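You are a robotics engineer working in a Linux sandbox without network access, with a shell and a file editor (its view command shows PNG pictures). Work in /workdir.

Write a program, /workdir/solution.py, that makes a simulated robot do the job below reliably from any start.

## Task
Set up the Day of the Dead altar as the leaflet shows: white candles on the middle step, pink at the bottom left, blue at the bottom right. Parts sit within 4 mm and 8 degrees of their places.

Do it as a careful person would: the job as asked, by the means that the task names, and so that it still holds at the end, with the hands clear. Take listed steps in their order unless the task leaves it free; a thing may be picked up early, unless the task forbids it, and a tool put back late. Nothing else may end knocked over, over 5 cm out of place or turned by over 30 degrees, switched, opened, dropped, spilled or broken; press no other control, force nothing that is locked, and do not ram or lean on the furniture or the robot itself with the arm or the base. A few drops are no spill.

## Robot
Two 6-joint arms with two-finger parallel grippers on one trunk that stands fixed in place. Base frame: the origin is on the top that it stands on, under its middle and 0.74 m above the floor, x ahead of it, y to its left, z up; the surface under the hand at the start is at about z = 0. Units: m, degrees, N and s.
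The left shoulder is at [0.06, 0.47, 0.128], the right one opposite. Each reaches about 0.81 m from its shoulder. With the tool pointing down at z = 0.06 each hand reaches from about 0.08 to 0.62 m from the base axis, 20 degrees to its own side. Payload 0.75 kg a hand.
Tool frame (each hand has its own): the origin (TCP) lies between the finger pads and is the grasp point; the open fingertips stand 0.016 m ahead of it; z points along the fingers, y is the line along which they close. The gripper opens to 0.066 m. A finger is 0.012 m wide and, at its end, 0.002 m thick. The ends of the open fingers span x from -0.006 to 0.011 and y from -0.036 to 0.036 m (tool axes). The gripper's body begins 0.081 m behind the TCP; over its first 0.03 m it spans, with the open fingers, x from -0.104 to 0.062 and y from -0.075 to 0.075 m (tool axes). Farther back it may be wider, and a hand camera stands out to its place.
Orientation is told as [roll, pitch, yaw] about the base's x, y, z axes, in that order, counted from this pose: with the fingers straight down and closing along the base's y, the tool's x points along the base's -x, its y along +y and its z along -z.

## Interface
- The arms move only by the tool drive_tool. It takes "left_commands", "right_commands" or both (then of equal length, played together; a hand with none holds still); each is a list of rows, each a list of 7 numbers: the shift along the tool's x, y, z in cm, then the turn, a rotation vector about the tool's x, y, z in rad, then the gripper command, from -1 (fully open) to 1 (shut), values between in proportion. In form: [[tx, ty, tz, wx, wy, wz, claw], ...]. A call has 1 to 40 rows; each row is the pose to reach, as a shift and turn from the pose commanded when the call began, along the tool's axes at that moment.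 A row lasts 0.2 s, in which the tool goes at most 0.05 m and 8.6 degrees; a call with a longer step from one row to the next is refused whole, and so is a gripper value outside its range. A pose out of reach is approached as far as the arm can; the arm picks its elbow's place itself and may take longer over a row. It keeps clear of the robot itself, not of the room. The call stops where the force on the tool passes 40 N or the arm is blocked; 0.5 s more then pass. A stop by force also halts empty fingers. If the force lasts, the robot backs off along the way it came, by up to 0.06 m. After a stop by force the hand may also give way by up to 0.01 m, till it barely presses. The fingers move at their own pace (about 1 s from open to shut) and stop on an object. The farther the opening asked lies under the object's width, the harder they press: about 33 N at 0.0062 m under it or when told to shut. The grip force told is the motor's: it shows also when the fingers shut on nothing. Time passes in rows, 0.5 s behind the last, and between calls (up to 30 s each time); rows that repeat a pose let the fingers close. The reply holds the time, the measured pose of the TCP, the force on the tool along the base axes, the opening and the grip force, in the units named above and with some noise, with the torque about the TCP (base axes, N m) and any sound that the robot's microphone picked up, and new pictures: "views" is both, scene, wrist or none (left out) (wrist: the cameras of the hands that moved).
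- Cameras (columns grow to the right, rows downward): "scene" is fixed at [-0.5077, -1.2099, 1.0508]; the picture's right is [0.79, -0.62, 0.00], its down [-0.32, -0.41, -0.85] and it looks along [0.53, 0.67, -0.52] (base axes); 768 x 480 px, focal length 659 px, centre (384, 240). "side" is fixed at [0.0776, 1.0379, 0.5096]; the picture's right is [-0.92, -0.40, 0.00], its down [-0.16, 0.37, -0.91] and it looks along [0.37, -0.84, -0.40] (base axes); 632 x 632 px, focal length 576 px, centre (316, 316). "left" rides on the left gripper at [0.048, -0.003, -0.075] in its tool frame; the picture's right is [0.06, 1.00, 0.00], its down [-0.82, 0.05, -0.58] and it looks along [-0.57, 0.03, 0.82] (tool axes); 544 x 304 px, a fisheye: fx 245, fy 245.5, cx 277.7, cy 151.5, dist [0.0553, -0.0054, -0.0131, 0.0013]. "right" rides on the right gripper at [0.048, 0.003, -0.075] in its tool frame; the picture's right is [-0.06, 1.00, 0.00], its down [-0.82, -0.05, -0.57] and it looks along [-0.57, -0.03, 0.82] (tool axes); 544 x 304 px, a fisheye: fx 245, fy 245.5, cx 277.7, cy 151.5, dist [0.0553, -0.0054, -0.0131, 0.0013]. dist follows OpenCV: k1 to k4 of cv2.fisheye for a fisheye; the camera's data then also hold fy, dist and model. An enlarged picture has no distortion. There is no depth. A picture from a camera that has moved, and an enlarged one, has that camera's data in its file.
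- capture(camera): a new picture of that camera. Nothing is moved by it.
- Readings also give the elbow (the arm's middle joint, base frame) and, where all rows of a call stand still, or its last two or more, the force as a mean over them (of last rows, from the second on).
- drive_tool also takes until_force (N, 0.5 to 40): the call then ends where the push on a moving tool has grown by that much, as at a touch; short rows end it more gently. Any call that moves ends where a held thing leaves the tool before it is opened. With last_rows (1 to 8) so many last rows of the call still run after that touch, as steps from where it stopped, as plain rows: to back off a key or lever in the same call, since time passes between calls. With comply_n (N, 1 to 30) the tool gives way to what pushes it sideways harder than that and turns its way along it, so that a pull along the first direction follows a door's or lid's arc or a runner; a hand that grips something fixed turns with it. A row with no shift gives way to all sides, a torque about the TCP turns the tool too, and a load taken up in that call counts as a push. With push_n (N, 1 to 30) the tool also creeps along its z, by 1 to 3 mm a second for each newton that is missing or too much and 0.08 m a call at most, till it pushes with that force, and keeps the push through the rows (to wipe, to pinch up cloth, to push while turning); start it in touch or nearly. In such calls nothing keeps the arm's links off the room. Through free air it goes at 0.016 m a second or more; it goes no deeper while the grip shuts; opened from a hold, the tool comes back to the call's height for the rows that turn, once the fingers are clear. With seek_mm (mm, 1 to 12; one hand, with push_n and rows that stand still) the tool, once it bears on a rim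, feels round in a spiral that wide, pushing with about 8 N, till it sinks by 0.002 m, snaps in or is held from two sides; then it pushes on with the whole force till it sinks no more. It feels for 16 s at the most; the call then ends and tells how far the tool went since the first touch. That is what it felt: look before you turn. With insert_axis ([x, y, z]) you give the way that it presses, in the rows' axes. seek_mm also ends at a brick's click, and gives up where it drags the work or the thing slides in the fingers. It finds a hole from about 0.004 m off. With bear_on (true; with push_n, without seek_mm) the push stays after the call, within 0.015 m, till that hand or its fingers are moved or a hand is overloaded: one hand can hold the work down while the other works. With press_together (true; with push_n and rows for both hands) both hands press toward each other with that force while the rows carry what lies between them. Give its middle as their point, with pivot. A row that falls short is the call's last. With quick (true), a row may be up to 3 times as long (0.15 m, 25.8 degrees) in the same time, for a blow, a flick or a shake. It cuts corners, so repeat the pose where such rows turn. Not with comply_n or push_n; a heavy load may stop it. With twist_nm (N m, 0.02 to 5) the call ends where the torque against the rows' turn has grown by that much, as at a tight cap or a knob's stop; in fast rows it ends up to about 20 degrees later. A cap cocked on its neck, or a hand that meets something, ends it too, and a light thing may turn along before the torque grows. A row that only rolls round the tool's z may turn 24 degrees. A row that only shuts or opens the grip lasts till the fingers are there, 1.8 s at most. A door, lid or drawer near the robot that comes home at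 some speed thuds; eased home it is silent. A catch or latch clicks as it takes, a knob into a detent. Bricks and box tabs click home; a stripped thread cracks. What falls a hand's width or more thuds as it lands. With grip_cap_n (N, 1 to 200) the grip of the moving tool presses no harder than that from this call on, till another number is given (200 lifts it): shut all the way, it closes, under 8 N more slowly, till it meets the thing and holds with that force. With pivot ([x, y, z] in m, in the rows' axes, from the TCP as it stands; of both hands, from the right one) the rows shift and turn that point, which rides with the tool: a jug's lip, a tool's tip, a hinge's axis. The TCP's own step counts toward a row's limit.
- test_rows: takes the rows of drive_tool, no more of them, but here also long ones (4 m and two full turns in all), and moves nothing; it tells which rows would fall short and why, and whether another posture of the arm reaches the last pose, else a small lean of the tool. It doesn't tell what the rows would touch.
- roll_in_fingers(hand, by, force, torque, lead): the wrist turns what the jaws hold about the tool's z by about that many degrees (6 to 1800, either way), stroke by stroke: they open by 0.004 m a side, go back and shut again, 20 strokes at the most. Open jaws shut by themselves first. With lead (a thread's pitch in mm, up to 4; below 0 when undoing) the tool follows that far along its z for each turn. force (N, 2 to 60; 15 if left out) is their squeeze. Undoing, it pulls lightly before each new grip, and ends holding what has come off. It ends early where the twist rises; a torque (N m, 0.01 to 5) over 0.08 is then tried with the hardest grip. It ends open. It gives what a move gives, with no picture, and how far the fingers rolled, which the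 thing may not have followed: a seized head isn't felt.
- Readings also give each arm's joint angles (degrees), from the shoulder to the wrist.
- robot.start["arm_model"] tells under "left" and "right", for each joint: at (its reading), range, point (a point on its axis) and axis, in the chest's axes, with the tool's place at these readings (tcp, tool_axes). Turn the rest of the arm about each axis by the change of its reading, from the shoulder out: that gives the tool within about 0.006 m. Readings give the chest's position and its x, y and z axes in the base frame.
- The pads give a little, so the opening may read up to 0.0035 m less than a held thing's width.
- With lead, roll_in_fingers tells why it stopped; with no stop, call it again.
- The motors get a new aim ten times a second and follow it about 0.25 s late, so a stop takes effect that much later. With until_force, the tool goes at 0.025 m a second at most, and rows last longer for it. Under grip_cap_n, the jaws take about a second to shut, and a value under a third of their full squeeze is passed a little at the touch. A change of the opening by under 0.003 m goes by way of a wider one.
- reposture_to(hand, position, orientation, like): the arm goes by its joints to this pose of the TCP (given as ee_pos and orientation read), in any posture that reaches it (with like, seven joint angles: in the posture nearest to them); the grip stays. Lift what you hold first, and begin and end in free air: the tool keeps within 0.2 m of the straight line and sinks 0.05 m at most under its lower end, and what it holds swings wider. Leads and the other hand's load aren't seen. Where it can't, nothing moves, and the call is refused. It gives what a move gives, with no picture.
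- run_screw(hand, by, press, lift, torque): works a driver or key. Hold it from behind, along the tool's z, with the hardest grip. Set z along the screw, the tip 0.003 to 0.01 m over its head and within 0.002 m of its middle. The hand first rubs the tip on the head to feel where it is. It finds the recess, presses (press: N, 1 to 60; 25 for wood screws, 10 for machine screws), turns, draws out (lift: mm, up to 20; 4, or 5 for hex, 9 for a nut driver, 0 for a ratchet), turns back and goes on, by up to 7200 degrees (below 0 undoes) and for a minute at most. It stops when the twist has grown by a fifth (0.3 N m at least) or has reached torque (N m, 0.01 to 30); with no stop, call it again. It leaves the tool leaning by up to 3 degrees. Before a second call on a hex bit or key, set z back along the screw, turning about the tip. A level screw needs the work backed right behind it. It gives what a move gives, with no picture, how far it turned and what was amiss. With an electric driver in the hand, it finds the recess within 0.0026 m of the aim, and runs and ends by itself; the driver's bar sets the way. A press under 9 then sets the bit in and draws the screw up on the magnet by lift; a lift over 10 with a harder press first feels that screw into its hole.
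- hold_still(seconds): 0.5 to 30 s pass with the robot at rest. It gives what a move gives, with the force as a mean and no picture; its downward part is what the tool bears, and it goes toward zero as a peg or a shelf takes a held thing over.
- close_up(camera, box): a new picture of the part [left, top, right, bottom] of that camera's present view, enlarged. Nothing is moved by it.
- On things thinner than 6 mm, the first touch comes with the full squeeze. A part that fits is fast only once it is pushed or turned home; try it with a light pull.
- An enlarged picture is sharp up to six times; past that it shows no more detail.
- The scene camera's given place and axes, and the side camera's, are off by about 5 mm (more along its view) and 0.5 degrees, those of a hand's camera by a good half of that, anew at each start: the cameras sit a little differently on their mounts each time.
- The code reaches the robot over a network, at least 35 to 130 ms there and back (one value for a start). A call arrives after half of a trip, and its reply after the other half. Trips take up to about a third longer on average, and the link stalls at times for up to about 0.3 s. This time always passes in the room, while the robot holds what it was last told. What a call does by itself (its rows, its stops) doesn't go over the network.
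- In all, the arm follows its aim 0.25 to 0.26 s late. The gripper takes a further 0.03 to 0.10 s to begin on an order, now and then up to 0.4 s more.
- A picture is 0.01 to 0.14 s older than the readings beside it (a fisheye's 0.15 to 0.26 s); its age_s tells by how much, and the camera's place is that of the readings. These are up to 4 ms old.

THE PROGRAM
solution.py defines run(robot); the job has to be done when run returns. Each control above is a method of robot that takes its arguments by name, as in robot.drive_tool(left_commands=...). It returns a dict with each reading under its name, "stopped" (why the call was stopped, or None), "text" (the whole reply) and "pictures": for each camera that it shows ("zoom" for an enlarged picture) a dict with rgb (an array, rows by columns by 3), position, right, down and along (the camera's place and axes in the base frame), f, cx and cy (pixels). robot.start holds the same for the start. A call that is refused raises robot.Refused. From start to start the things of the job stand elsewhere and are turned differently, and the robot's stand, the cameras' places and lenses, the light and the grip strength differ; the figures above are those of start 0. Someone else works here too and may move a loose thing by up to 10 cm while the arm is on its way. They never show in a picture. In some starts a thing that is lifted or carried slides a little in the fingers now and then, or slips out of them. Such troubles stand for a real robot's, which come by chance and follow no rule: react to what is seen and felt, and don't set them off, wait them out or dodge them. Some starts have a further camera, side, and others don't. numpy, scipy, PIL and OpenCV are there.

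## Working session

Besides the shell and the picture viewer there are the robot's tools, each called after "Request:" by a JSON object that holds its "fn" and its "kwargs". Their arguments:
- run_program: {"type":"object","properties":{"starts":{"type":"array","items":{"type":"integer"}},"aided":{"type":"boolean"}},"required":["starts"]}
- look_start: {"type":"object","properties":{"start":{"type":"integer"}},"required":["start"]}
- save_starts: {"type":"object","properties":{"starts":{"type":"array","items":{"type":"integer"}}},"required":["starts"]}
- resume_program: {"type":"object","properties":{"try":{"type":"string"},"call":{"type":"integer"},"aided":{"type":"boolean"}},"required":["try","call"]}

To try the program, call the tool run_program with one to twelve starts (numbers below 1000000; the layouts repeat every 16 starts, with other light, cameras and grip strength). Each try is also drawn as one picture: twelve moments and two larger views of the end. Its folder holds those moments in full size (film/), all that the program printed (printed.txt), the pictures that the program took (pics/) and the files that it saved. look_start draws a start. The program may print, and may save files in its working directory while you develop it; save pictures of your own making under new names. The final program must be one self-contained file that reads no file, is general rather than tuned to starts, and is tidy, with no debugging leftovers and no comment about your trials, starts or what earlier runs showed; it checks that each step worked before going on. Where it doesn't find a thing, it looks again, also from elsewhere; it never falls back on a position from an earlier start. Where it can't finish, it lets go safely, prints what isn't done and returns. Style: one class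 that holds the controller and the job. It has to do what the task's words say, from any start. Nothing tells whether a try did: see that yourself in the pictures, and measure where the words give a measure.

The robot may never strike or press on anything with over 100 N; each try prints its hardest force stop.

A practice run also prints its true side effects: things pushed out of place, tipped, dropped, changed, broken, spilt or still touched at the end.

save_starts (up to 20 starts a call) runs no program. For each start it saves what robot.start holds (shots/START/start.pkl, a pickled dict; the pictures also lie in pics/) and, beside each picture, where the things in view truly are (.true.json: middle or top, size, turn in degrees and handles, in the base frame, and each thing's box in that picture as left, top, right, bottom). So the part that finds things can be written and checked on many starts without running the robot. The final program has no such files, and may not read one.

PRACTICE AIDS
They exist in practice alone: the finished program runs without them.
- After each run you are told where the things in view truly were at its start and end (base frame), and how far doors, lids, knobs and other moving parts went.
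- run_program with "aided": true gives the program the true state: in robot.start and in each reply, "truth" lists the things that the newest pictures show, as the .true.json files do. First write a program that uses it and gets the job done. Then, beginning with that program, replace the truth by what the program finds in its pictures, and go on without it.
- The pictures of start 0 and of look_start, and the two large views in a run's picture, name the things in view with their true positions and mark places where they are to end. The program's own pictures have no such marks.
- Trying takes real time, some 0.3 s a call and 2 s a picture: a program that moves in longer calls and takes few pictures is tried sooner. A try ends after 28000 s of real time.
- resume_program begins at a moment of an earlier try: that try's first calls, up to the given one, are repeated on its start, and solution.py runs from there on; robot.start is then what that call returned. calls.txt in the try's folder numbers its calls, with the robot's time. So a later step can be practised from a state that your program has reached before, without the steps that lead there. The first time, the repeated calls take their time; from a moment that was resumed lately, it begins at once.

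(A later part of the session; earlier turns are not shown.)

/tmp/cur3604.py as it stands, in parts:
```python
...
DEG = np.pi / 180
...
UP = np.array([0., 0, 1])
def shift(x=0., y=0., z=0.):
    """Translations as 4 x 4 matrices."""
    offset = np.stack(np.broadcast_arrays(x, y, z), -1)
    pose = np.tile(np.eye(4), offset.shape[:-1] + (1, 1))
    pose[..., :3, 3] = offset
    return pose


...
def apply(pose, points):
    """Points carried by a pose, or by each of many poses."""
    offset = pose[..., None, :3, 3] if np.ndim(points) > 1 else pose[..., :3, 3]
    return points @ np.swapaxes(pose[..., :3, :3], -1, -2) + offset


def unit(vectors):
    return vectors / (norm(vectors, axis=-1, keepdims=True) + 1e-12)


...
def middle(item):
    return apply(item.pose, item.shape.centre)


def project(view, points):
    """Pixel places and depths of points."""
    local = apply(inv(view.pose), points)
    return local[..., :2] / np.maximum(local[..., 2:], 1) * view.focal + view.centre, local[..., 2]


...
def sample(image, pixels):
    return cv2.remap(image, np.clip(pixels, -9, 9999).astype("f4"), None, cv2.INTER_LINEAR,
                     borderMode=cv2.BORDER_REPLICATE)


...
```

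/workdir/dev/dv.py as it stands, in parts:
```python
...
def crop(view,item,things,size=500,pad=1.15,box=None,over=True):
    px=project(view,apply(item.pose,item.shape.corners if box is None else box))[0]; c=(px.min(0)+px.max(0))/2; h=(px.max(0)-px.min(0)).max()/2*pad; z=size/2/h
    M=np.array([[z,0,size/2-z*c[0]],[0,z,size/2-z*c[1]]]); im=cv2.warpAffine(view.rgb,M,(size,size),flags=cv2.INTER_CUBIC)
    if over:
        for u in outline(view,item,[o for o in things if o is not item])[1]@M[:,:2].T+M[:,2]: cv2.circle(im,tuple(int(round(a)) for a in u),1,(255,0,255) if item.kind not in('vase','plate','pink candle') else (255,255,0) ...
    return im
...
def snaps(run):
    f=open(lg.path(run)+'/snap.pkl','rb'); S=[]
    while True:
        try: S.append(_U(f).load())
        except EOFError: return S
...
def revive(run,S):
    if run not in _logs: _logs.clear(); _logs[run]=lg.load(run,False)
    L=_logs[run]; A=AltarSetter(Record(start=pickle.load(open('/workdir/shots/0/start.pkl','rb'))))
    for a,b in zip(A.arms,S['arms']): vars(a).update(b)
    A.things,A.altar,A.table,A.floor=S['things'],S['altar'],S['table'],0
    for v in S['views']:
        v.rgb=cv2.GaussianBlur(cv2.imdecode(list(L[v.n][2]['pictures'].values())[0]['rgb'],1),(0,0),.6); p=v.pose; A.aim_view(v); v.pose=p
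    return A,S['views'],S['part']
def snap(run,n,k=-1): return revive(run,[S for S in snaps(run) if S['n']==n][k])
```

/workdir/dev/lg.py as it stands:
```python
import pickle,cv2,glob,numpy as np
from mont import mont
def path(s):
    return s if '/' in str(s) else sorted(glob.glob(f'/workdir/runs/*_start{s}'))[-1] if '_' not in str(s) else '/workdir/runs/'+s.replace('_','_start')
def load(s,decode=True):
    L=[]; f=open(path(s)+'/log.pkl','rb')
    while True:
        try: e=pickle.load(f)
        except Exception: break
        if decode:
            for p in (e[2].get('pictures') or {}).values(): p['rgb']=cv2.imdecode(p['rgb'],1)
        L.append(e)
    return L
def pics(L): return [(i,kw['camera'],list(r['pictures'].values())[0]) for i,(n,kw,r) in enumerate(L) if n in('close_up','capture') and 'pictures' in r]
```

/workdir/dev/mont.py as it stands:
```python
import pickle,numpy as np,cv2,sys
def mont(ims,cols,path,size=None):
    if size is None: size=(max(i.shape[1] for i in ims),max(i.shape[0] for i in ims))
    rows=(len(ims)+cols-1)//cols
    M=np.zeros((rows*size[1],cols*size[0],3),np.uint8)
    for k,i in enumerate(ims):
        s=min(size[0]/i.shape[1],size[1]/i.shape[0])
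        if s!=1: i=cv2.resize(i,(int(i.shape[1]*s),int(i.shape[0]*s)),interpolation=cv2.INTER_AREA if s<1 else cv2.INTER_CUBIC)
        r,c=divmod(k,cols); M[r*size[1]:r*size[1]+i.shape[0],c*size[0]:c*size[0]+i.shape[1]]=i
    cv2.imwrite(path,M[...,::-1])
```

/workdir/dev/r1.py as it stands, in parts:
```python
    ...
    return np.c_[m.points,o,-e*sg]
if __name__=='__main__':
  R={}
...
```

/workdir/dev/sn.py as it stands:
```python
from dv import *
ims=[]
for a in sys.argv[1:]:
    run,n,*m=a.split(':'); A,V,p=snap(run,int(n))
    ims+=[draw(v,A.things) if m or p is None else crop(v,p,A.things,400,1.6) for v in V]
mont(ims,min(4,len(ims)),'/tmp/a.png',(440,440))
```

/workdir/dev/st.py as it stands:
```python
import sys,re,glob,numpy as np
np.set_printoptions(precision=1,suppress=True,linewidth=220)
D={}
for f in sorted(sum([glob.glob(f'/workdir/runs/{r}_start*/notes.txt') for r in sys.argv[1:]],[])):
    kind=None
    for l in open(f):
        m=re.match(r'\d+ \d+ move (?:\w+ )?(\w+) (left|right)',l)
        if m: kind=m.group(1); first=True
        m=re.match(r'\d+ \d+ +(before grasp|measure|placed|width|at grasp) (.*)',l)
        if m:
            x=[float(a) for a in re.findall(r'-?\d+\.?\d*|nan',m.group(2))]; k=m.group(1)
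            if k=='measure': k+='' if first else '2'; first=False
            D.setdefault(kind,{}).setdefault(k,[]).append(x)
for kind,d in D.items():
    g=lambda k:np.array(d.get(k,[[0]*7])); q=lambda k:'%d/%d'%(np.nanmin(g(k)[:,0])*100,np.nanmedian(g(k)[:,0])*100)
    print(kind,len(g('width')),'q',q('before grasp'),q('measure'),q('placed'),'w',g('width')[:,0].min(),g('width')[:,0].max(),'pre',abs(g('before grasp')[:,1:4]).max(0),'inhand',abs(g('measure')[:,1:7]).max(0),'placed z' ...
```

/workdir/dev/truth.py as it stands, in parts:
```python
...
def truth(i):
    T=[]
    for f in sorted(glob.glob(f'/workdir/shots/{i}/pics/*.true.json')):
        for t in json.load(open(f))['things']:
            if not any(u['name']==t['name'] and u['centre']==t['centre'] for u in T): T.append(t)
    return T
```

Request:
{"fn": "resume_program", "kwargs": {"try": "010_start16", "call": 84, "aided": true}}

```text
start 16: the program ran to its end; ended at 260 s after 7 calls; force stops 0; side effects: none; picture: runs/013_start16/film.png
truly, at the start (base frame, m): wooden cross middle [0.46, -0.274, 0.084], turned -62.0 degrees; clay candlestick middle [0.356, 0.316, 0.022], turned 100.0 degrees; altar candle middle [0.359, -0.242, 0.052], turned -62.0 degrees; clay candlestick middle [0.117, 0.228, 0.022], turned 128.0 degrees; altar candle middle [0.405, -0.331, 0.052], turned -62.0 degrees; clay candlestick middle [0.297, 0.457, 0.022], turned -173.0 degrees; altar candle middle [0.429, -0.375, 0.052], turned -62.0 degrees; clay candlestick middle [0.199, 0.293, 0.022], turned 178.0 degrees; altar candle middle [0.382, -0.287, 0.052], turned -62.0 degrees; bud vase middle [0.293, 0.538, 0.029], turned 17.0 degrees; paper marigold middle [0.536, -0.383, 0.013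], turned 163.0 degrees; bud vase middle [0.407, 0.502, 0.029], turned -172.0 degrees; paper marigold middle [0.666, -0.046, 0.014], turned 90.0 degrees; cane arch middle [0.507, 0.428, 0.117], turned -91.0 degrees; vine ring middle [0.6, 0.125, 0.008], turned 144.0 degrees; gourd bowl middle [0.212, -0.315, 0.021], turned 22.0 degrees
truly, at the end (base frame, m): wooden cross middle [0.46, -0.274, 0.084], turned -62.0 degrees; clay candlestick middle [0.356, 0.316, 0.022], turned 100.0 degrees; altar candle middle [0.359, -0.242, 0.052], turned -62.0 degrees; clay candlestick middle [0.117, 0.228, 0.022], turned 128.0 degrees; altar candle middle [0.405, -0.331, 0.052], turned -62.0 degrees; clay candlestick middle [0.297, 0.457, 0.022], turned -173.0 degrees; altar candle middle [0.429, -0.375, 0.052], turned -62.0 degrees; clay candlestick middle [0.199, 0.293, 0.022], turned 178.0 degrees; altar candle middle [0.382, -0.287, 0.052], turned -62.0 degrees; bud vase middle [0.293, 0.538, 0.029], turned 17.0 degrees; paper marigold middle [0.536, -0.383, 0.013], turned 163.0 degrees; bud vase middle [0.407, 0.502, 0.029], turned -172.0 degrees; paper marigold middle [0.666, -0.046, 0.014], turned 90.0 degrees; cane arch middle [0.49, 0.07, 0.169], turned -90.0 degrees; vine ring middle [0.6, 0.125, 0.008], turned 144.0 degrees; gourd bowl middle [0.212, -0.315, 0.021], turned 22.0 degrees
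real 14 cpu 1
```

```bash
cd /workdir/dev; python -c "
from mont import mont
import lg
ims=[p['rgb'] for i,c,p in lg.pics(lg.load('013_16'))]
mont(ims,3,'/tmp/a.png',(620,620))
"
```

```text
(no output)
```

View /tmp/a.png

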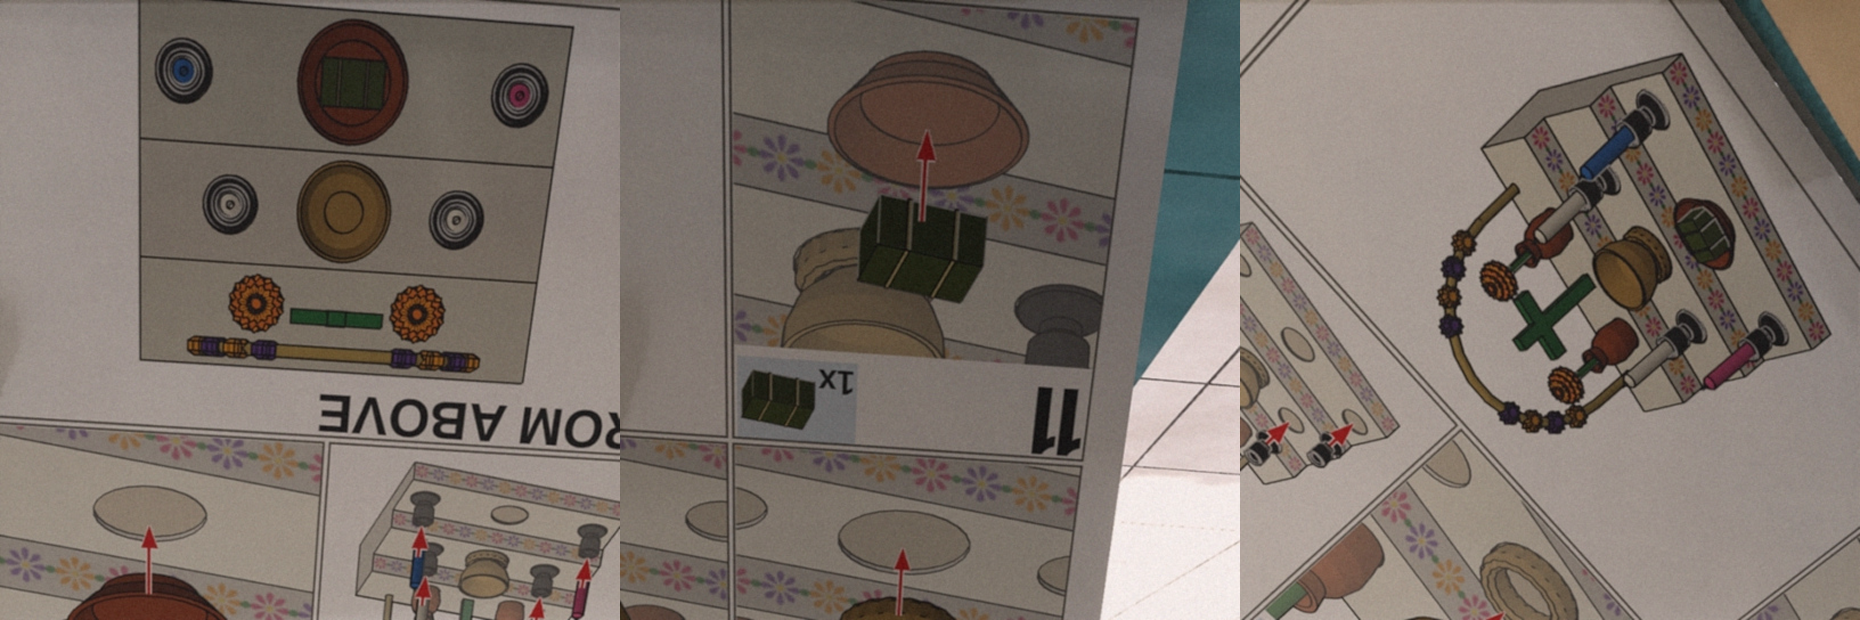

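```bash
cd /workdir/dev; python st.py 010; python sn.py 010_16:240 010_16:269 010_16:295 010_16:303 010_16:178 010_16:189
```

```text
arch 3 q 14/79 84/88 44/49 w 8.2 9.7 pre [0.4 1.3 0.6] inhand [0.6 0.3 0.8 0.8 0.5 0.3] placed z [-7.3 -6.8 -5.8] xy/tilt [5.9 0.6 1.4 0.6]
cross 6 q 91/97 67/81 59/67 w 11.0 15.0 pre [1.4 1.9 0.9] inhand [0.5 0.2 2.5 0.9 1.  0.7] placed z [-0.6  0.3  3.7] xy/tilt [0.3 0.4 0.1 1.3]
vase 8 q 88/96 64/71 78/91 w 42.8 44.0 pre [1.3 1.  1.4] inhand [1.3 0.4 2.2 0.5 1.7 0.7] placed z [-0.2 -0.1  0.1] xy/tilt [0.8 1.4 0.5 0.9]
marigold 4 q 26/88 43/44 0/41 w 5.5 8.4 pre [2.3 0.9 0.2] inhand [3.1 0.3 4.8 0.3 7.2 0.4] placed z [0.  1.4 3.8] xy/tilt [10.5  2.3  2.1  0.6]
ring 3 q 86/92 74/77 87/87 w 10.9 12.1 pre [0.7 0.8 0.6] inhand [2.1 0.9 1.6 2.1 3.9 0.9] placed z [1.8 2.  2.2] xy/tilt [1.3 0.7 0.1 0.3]
bowl 4 q 88/93 74/79 77/90 w 3.2 4.4 pre [0.3 0.3 0.5] inhand [1.2 1.5 1.1 5.3 1.3 1.3] placed z [-4.8  2.7  3.2] xy/tilt [1.9 2.5 2.4 1.6]
candlestick 13 q 0/95 51/78 71/85 w 28.2 29.1 pre [1.9 1.4 0.6] inhand [2.7 1.5 2.3 3.  8.7 0.7] placed z [-2.1  0.3  2.1] xy/tilt [1.8 3.  3.3 3.6]
candle 16 q 61/93 60/77 28/72 w 16.6 16.8 pre [1.4 0.9 0.7] inhand [2.9 0.5 2.4 1.1 3.5 0.6] placed z [-3.8  0.7  2.2] xy/tilt [2.  4.  1.9 3.4]
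plate 4 q 95/98 87/92 95/98 w 2.2 2.6 pre [0.8 1.2 0.8] inhand [0.6 0.8 0.7 1.2 0.9 1.8] placed z [0.1 0.1 0.3] xy/tilt [1.6 1.6 0.4 0.5]
tamal 5 q 91/95 64/84 80/90 w 32.2 32.6 pre [0.3 0.6 0.6] inhand [0.8 0.2 0.6 1.  0.8 0.8] placed z [1.2 2.2 3.9] xy/tilt [1.4 1.8 0.9 1.7]
```

View /tmp/a.png

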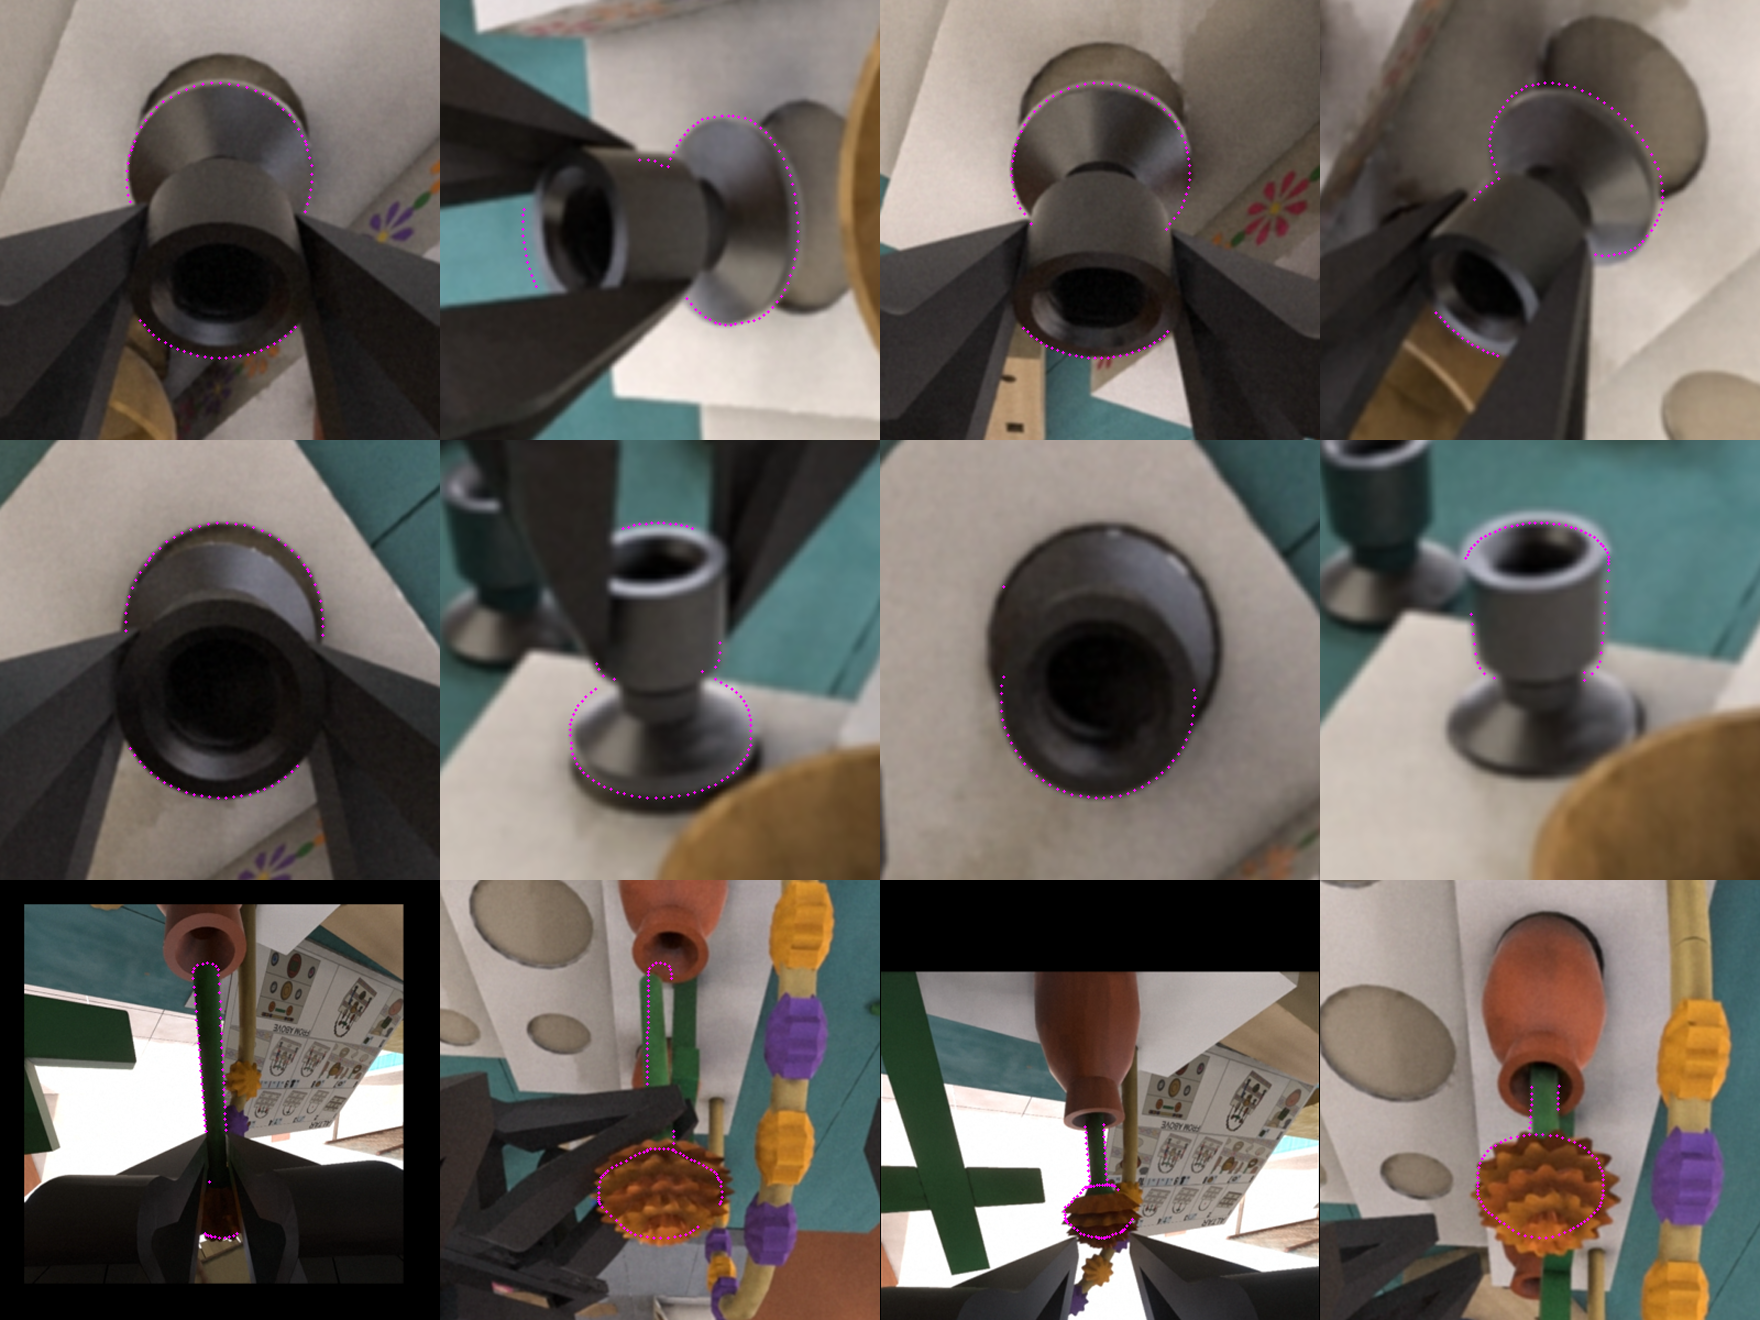

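```bash
cd /workdir/dev; grep -h -B12 "placed" ../runs/010_start*/notes.txt | grep -c placed; for r in 16 17 21 23; do echo == $r; grep "move \|TROUBLE\|placed\|CRASH" ../runs/010_start$r/notes.txt | grep -A1 "marigold\|tamal\|arch\|cross" | cut -c1-130; done
cat > /tmp/v.py <<'EOF'
import sys; sys.path.insert(0,'/workdir/dev')
from dv import *
def profile(v,pose,w,z0,z1,k=6):
    # picture warped on the plane through the axis that faces the camera
    e=apply(inv(pose),v.pose[:3,3]); s=unit(np.cross(UP,e))
    a,b=np.meshgrid(np.arange(-w,w,1/k),np.arange(z1,z0,-1/k))
    im=sample(v.rgb,project(v,apply(pose,a[...,None]*s+b[...,None]*UP))[0]).copy()
    im=np.uint8(255*(im/255.)**.7)
    for x in range(-w+w%10,w,10):
        for z in range(z0+(-z0)%10,z1,10):
            cv2.circle(im,(int((x+w)*k),int((z1-z)*k)),1,(0,255,255),-1)
            if x==-w+w%10: cv2.putText(im,str(z),(2,int((z1-z)*k)),0,.4,(0,255,255))
    cv2.putText(im,'el %d'%(np.arctan2(e[2]-(z0+z1)/2,norm(e[:2]))/DEG),(w*k,12),0,.5,(0,255,255))
    return im
if __name__=='__main__':
  ims=[]
  for run in('010_16','010_17','010_21','010_23'):
    for S in snaps(run):
        if S['part'] is not None and S['part'].kind=='marigold' and 'before' in S['words'][0]:
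            A,V,p=revive(run,S); print(run,S['n'],S['words'])
            ims+=[profile(v,p.pose,35,-10,120) for v in V]
  mont(ims,5,'/tmp/a.png')
EOF
python /tmp/v.py
```

```text
60
== 16
59 155 move arch left -16.77 True [500.51 430.22 115.61] 41.41
84 233   placed 0.49 [ 0.76  0.4  -6.79] [-0.82 -0.05]
84 233 move cross right -22.02 False [ 460.2  -270.55   83.52] 0.00
121 340   placed 0.59 [ 0.16 -0.4  -0.41] [0.08 0.13]
--
164 466 move marigold right -34.44 True [ 536.77 -379.47   11.99] 70.00
189 529   placed 0.52 [ 0.82 -0.11  2.61] [-0.61  0.04]
189 529 TROUBLE no plan marigold
189 529 move ring left -49.33 True [596.99 130.36   8.36] 30.00
--
422 1079 move tamal left -40.82 True [221.47 429.07  12.66] 0.00
441 1124   placed 0.90 [-0.51  0.6   2.04] [ 0.45 -1.71]
== 17
59 168 move tamal left -14.47 True [203.13 225.28  11.72] 10.00
77 228   placed 0.80 [0.16 1.76 1.21] [ 0.46 -1.18]
77 228 move arch left -15.51 True [416.26 342.93 115.74] 35.53
80 240 TROUBLE the arch is no longer where it was
80 240 move cross right -15.00 True [ 376.36 -362.93   82.94] 30.00
105 293   placed 0.77 [-0.18 -0.18 -0.59] [-0.02  1.31]
--
132 396 move marigold right -25.97 True [ 197.52 -186.83   27.3 ] 70.00
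158 468   placed 0.65 [0.92 2.31 3.84] [-0.17 -0.58]
158 468 move marigold right -26.13 True [511.72 -84.07  14.15] 80.00
159 472 TROUBLE no free way for the right arm
--
372 992 move tamal left -26.69 True [ 20.26 121.51  13.21] 20.00
392 1030   placed 0.92 [-0.32 -0.63  3.9 ] [0.9  1.04]
== 21
59 154 move arch left -14.98 True [481.   475.89 115.98] 31.47
85 236   placed 0.59 [-0.08 -0.59 -7.28] [0.95 0.12]
85 236 move cross right -25.37 False [ 575.16 -123.06   83.55] 40.00
124 341   placed 0.70 [-0.26  0.15  0.99] [-0.   -0.02]
--
152 459 move marigold left -27.69 True [ 204.06 -125.57   13.18] 70.00
153 465 TROUBLE no free way for the left arm
153 465 move marigold right -18.85 True [ 189.84 -246.     13.31] 60.00
171 536   placed 0.00 [0.07 0.31 0.  ] [0.18 0.34]
--
494 1231 move tamal left -27.59 True [282.28 322.23  12.47] 20.00
512 1272   placed 0.90 [-1.39 -1.67  2.54] [-0.87  1.24]
== 23
61 169 move arch left -19.41 True [523.8  322.45 115.77] 57.20
97 269   placed 0.44 [-5.94 -0.5  -5.77] [1.36 0.64]
97 269 move cross right -19.12 True [ 555.12 -363.71   83.81] 40.00
135 357   placed 0.64 [0.31 0.22 3.72] [0.03 0.02]
--
176 497 move marigold right -20.47 True [ 366.34 -378.39   13.65] 60.00
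200 564   placed 0.30 [10.46  0.88  0.19] [-2.08  0.04]
200 564 move marigold right -40.30 True [ 563.81 -194.63   13.77] 100.00
205 588 TROUBLE the marigold is no longer where it was
205 588 TROUBLE no plan ring
--
451 1131 move tamal left -18.98 True [251.89 321.76  13.6 ] 0.00
470 1178   placed 0.94 [ 0.42 -0.16  2.17] [-0.11  1.01]
010_16 168 ['  before grasp', '0.88', '[0.21 0.7  0.15]']
010_17 137 ['  before grasp', '0.89', '[-0.18 -0.48  0.2 ]']
010_21 156 ['  before grasp', '0.91', '[-0.48 -0.91 -0.18]']
010_23 181 ['  before grasp', '0.86', '[ 0.23 -0.05 -0.2 ]']
010_23 205 ['  before grasp', '0.26', '[ 2.29 -0.02  0.16]']
```

View /tmp/a.png

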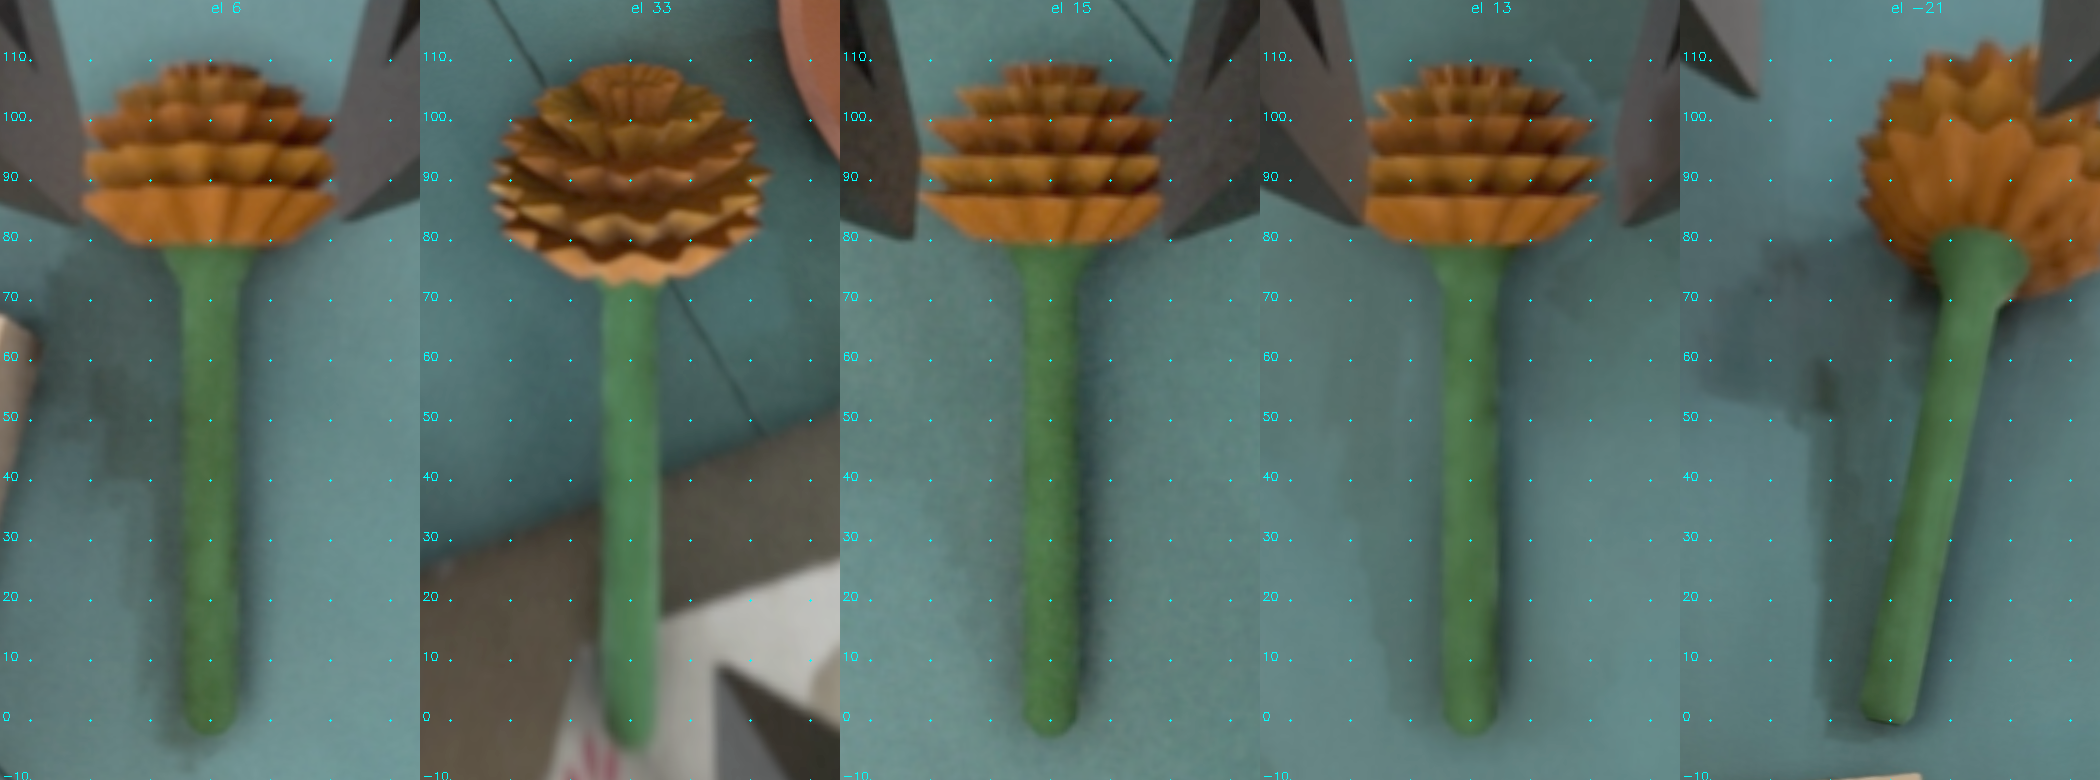

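```bash
cd /workdir/dev; cp -r src /workdir/dev/src_v1; cp /tmp/v.py prof.py; cat > /tmp/v2.py <<'EOF'
import sys; sys.path.insert(0,'/workdir/dev')
from prof import *
ims=[]
for run,ns in(('010_16',(303,320,282,260)),):
    for n in ns:
        A,V,p=snap(run,n); pose=shift(*middle(p)[:2],round(p.pose[2,3]/32-27/32)*32+27)
        ims+=[profile(V[1],pose,28,-12,56,7)]
for run in('010_16','010_17','010_21','010_23'):
    for S in snaps(run):
        if S['part'] is not None and S['part'].kind=='tamal' and 'measure' in S['words'][0] and len(ims)<12:
            A,V,p=revive(run,S)
            if S['n']-globals().get('last',0) not in range(5): ims+=[np.uint8(255*(crop(v,p,A.things,400,1.3)/255.)**.7) for v in V]
            last=S['n']
mont(ims,4,'/tmp/a.png')
EOF
python /tmp/v2.py; grep -o "tamal[^}]*" ../shots/*/pics/*.true.json | head -3; python - <<'EOF'
import pickle
T=pickle.load(open('/workdir/dev/truth.pkl','rb'))
seen=set()
for t in T[0]:
    if t['name'] not in seen: seen.add(t['name']); print({k:v for k,v in t.items() if k not in('box',)})
EOF
```

```text
{'name': 'wooden cross', 'centre': [0.46, -0.274, 0.084], 'size': [0.08, 0.012, 0.155], 'yaw': -62.0, 'tilt': 0, 'foot_top_z': [0.006, 0.161]}
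{'name': 'clay candlestick', 'centre': [0.356, 0.316, 0.022], 'size': [0.042, 0.042, 0.044], 'yaw': 100.0, 'tilt': 0, 'foot_top_z': [0.0, 0.044]}
{'name': 'altar candle', 'centre': [0.359, -0.242, 0.052], 'size': [0.018, 0.018, 0.092], 'yaw': -62.0, 'tilt': 0, 'foot_top_z': [0.006, 0.098]}
{'name': 'bud vase', 'centre': [0.293, 0.538, 0.029], 'size': [0.045, 0.045, 0.058], 'yaw': 17.0, 'tilt': 0, 'foot_top_z': [0.0, 0.058]}
{'name': 'paper marigold', 'centre': [0.536, -0.383, 0.013], 'size': [0.04, 0.04, 0.108], 'yaw': 163.0, 'tilt': 80, 'foot_top_z': [-0.02, 0.047]}
{'name': 'cane arch', 'centre': [0.507, 0.428, 0.117], 'size': [0.256, 0.016, 0.221], 'yaw': -91.0, 'tilt': 0, 'foot_top_z': [0.006, 0.227]}
{'name': 'vine ring', 'centre': [0.6, 0.125, 0.008], 'size': [0.064, 0.064, 0.015], 'yaw': 144.0, 'tilt': 0, 'foot_top_z': [0.0, 0.015]}
{'name': 'gourd bowl', 'centre': [0.212, -0.315, 0.021], 'size': [0.078, 0.078, 0.042], 'yaw': 22.0, 'tilt': 0, 'foot_top_z': [0.0, 0.042]}
```

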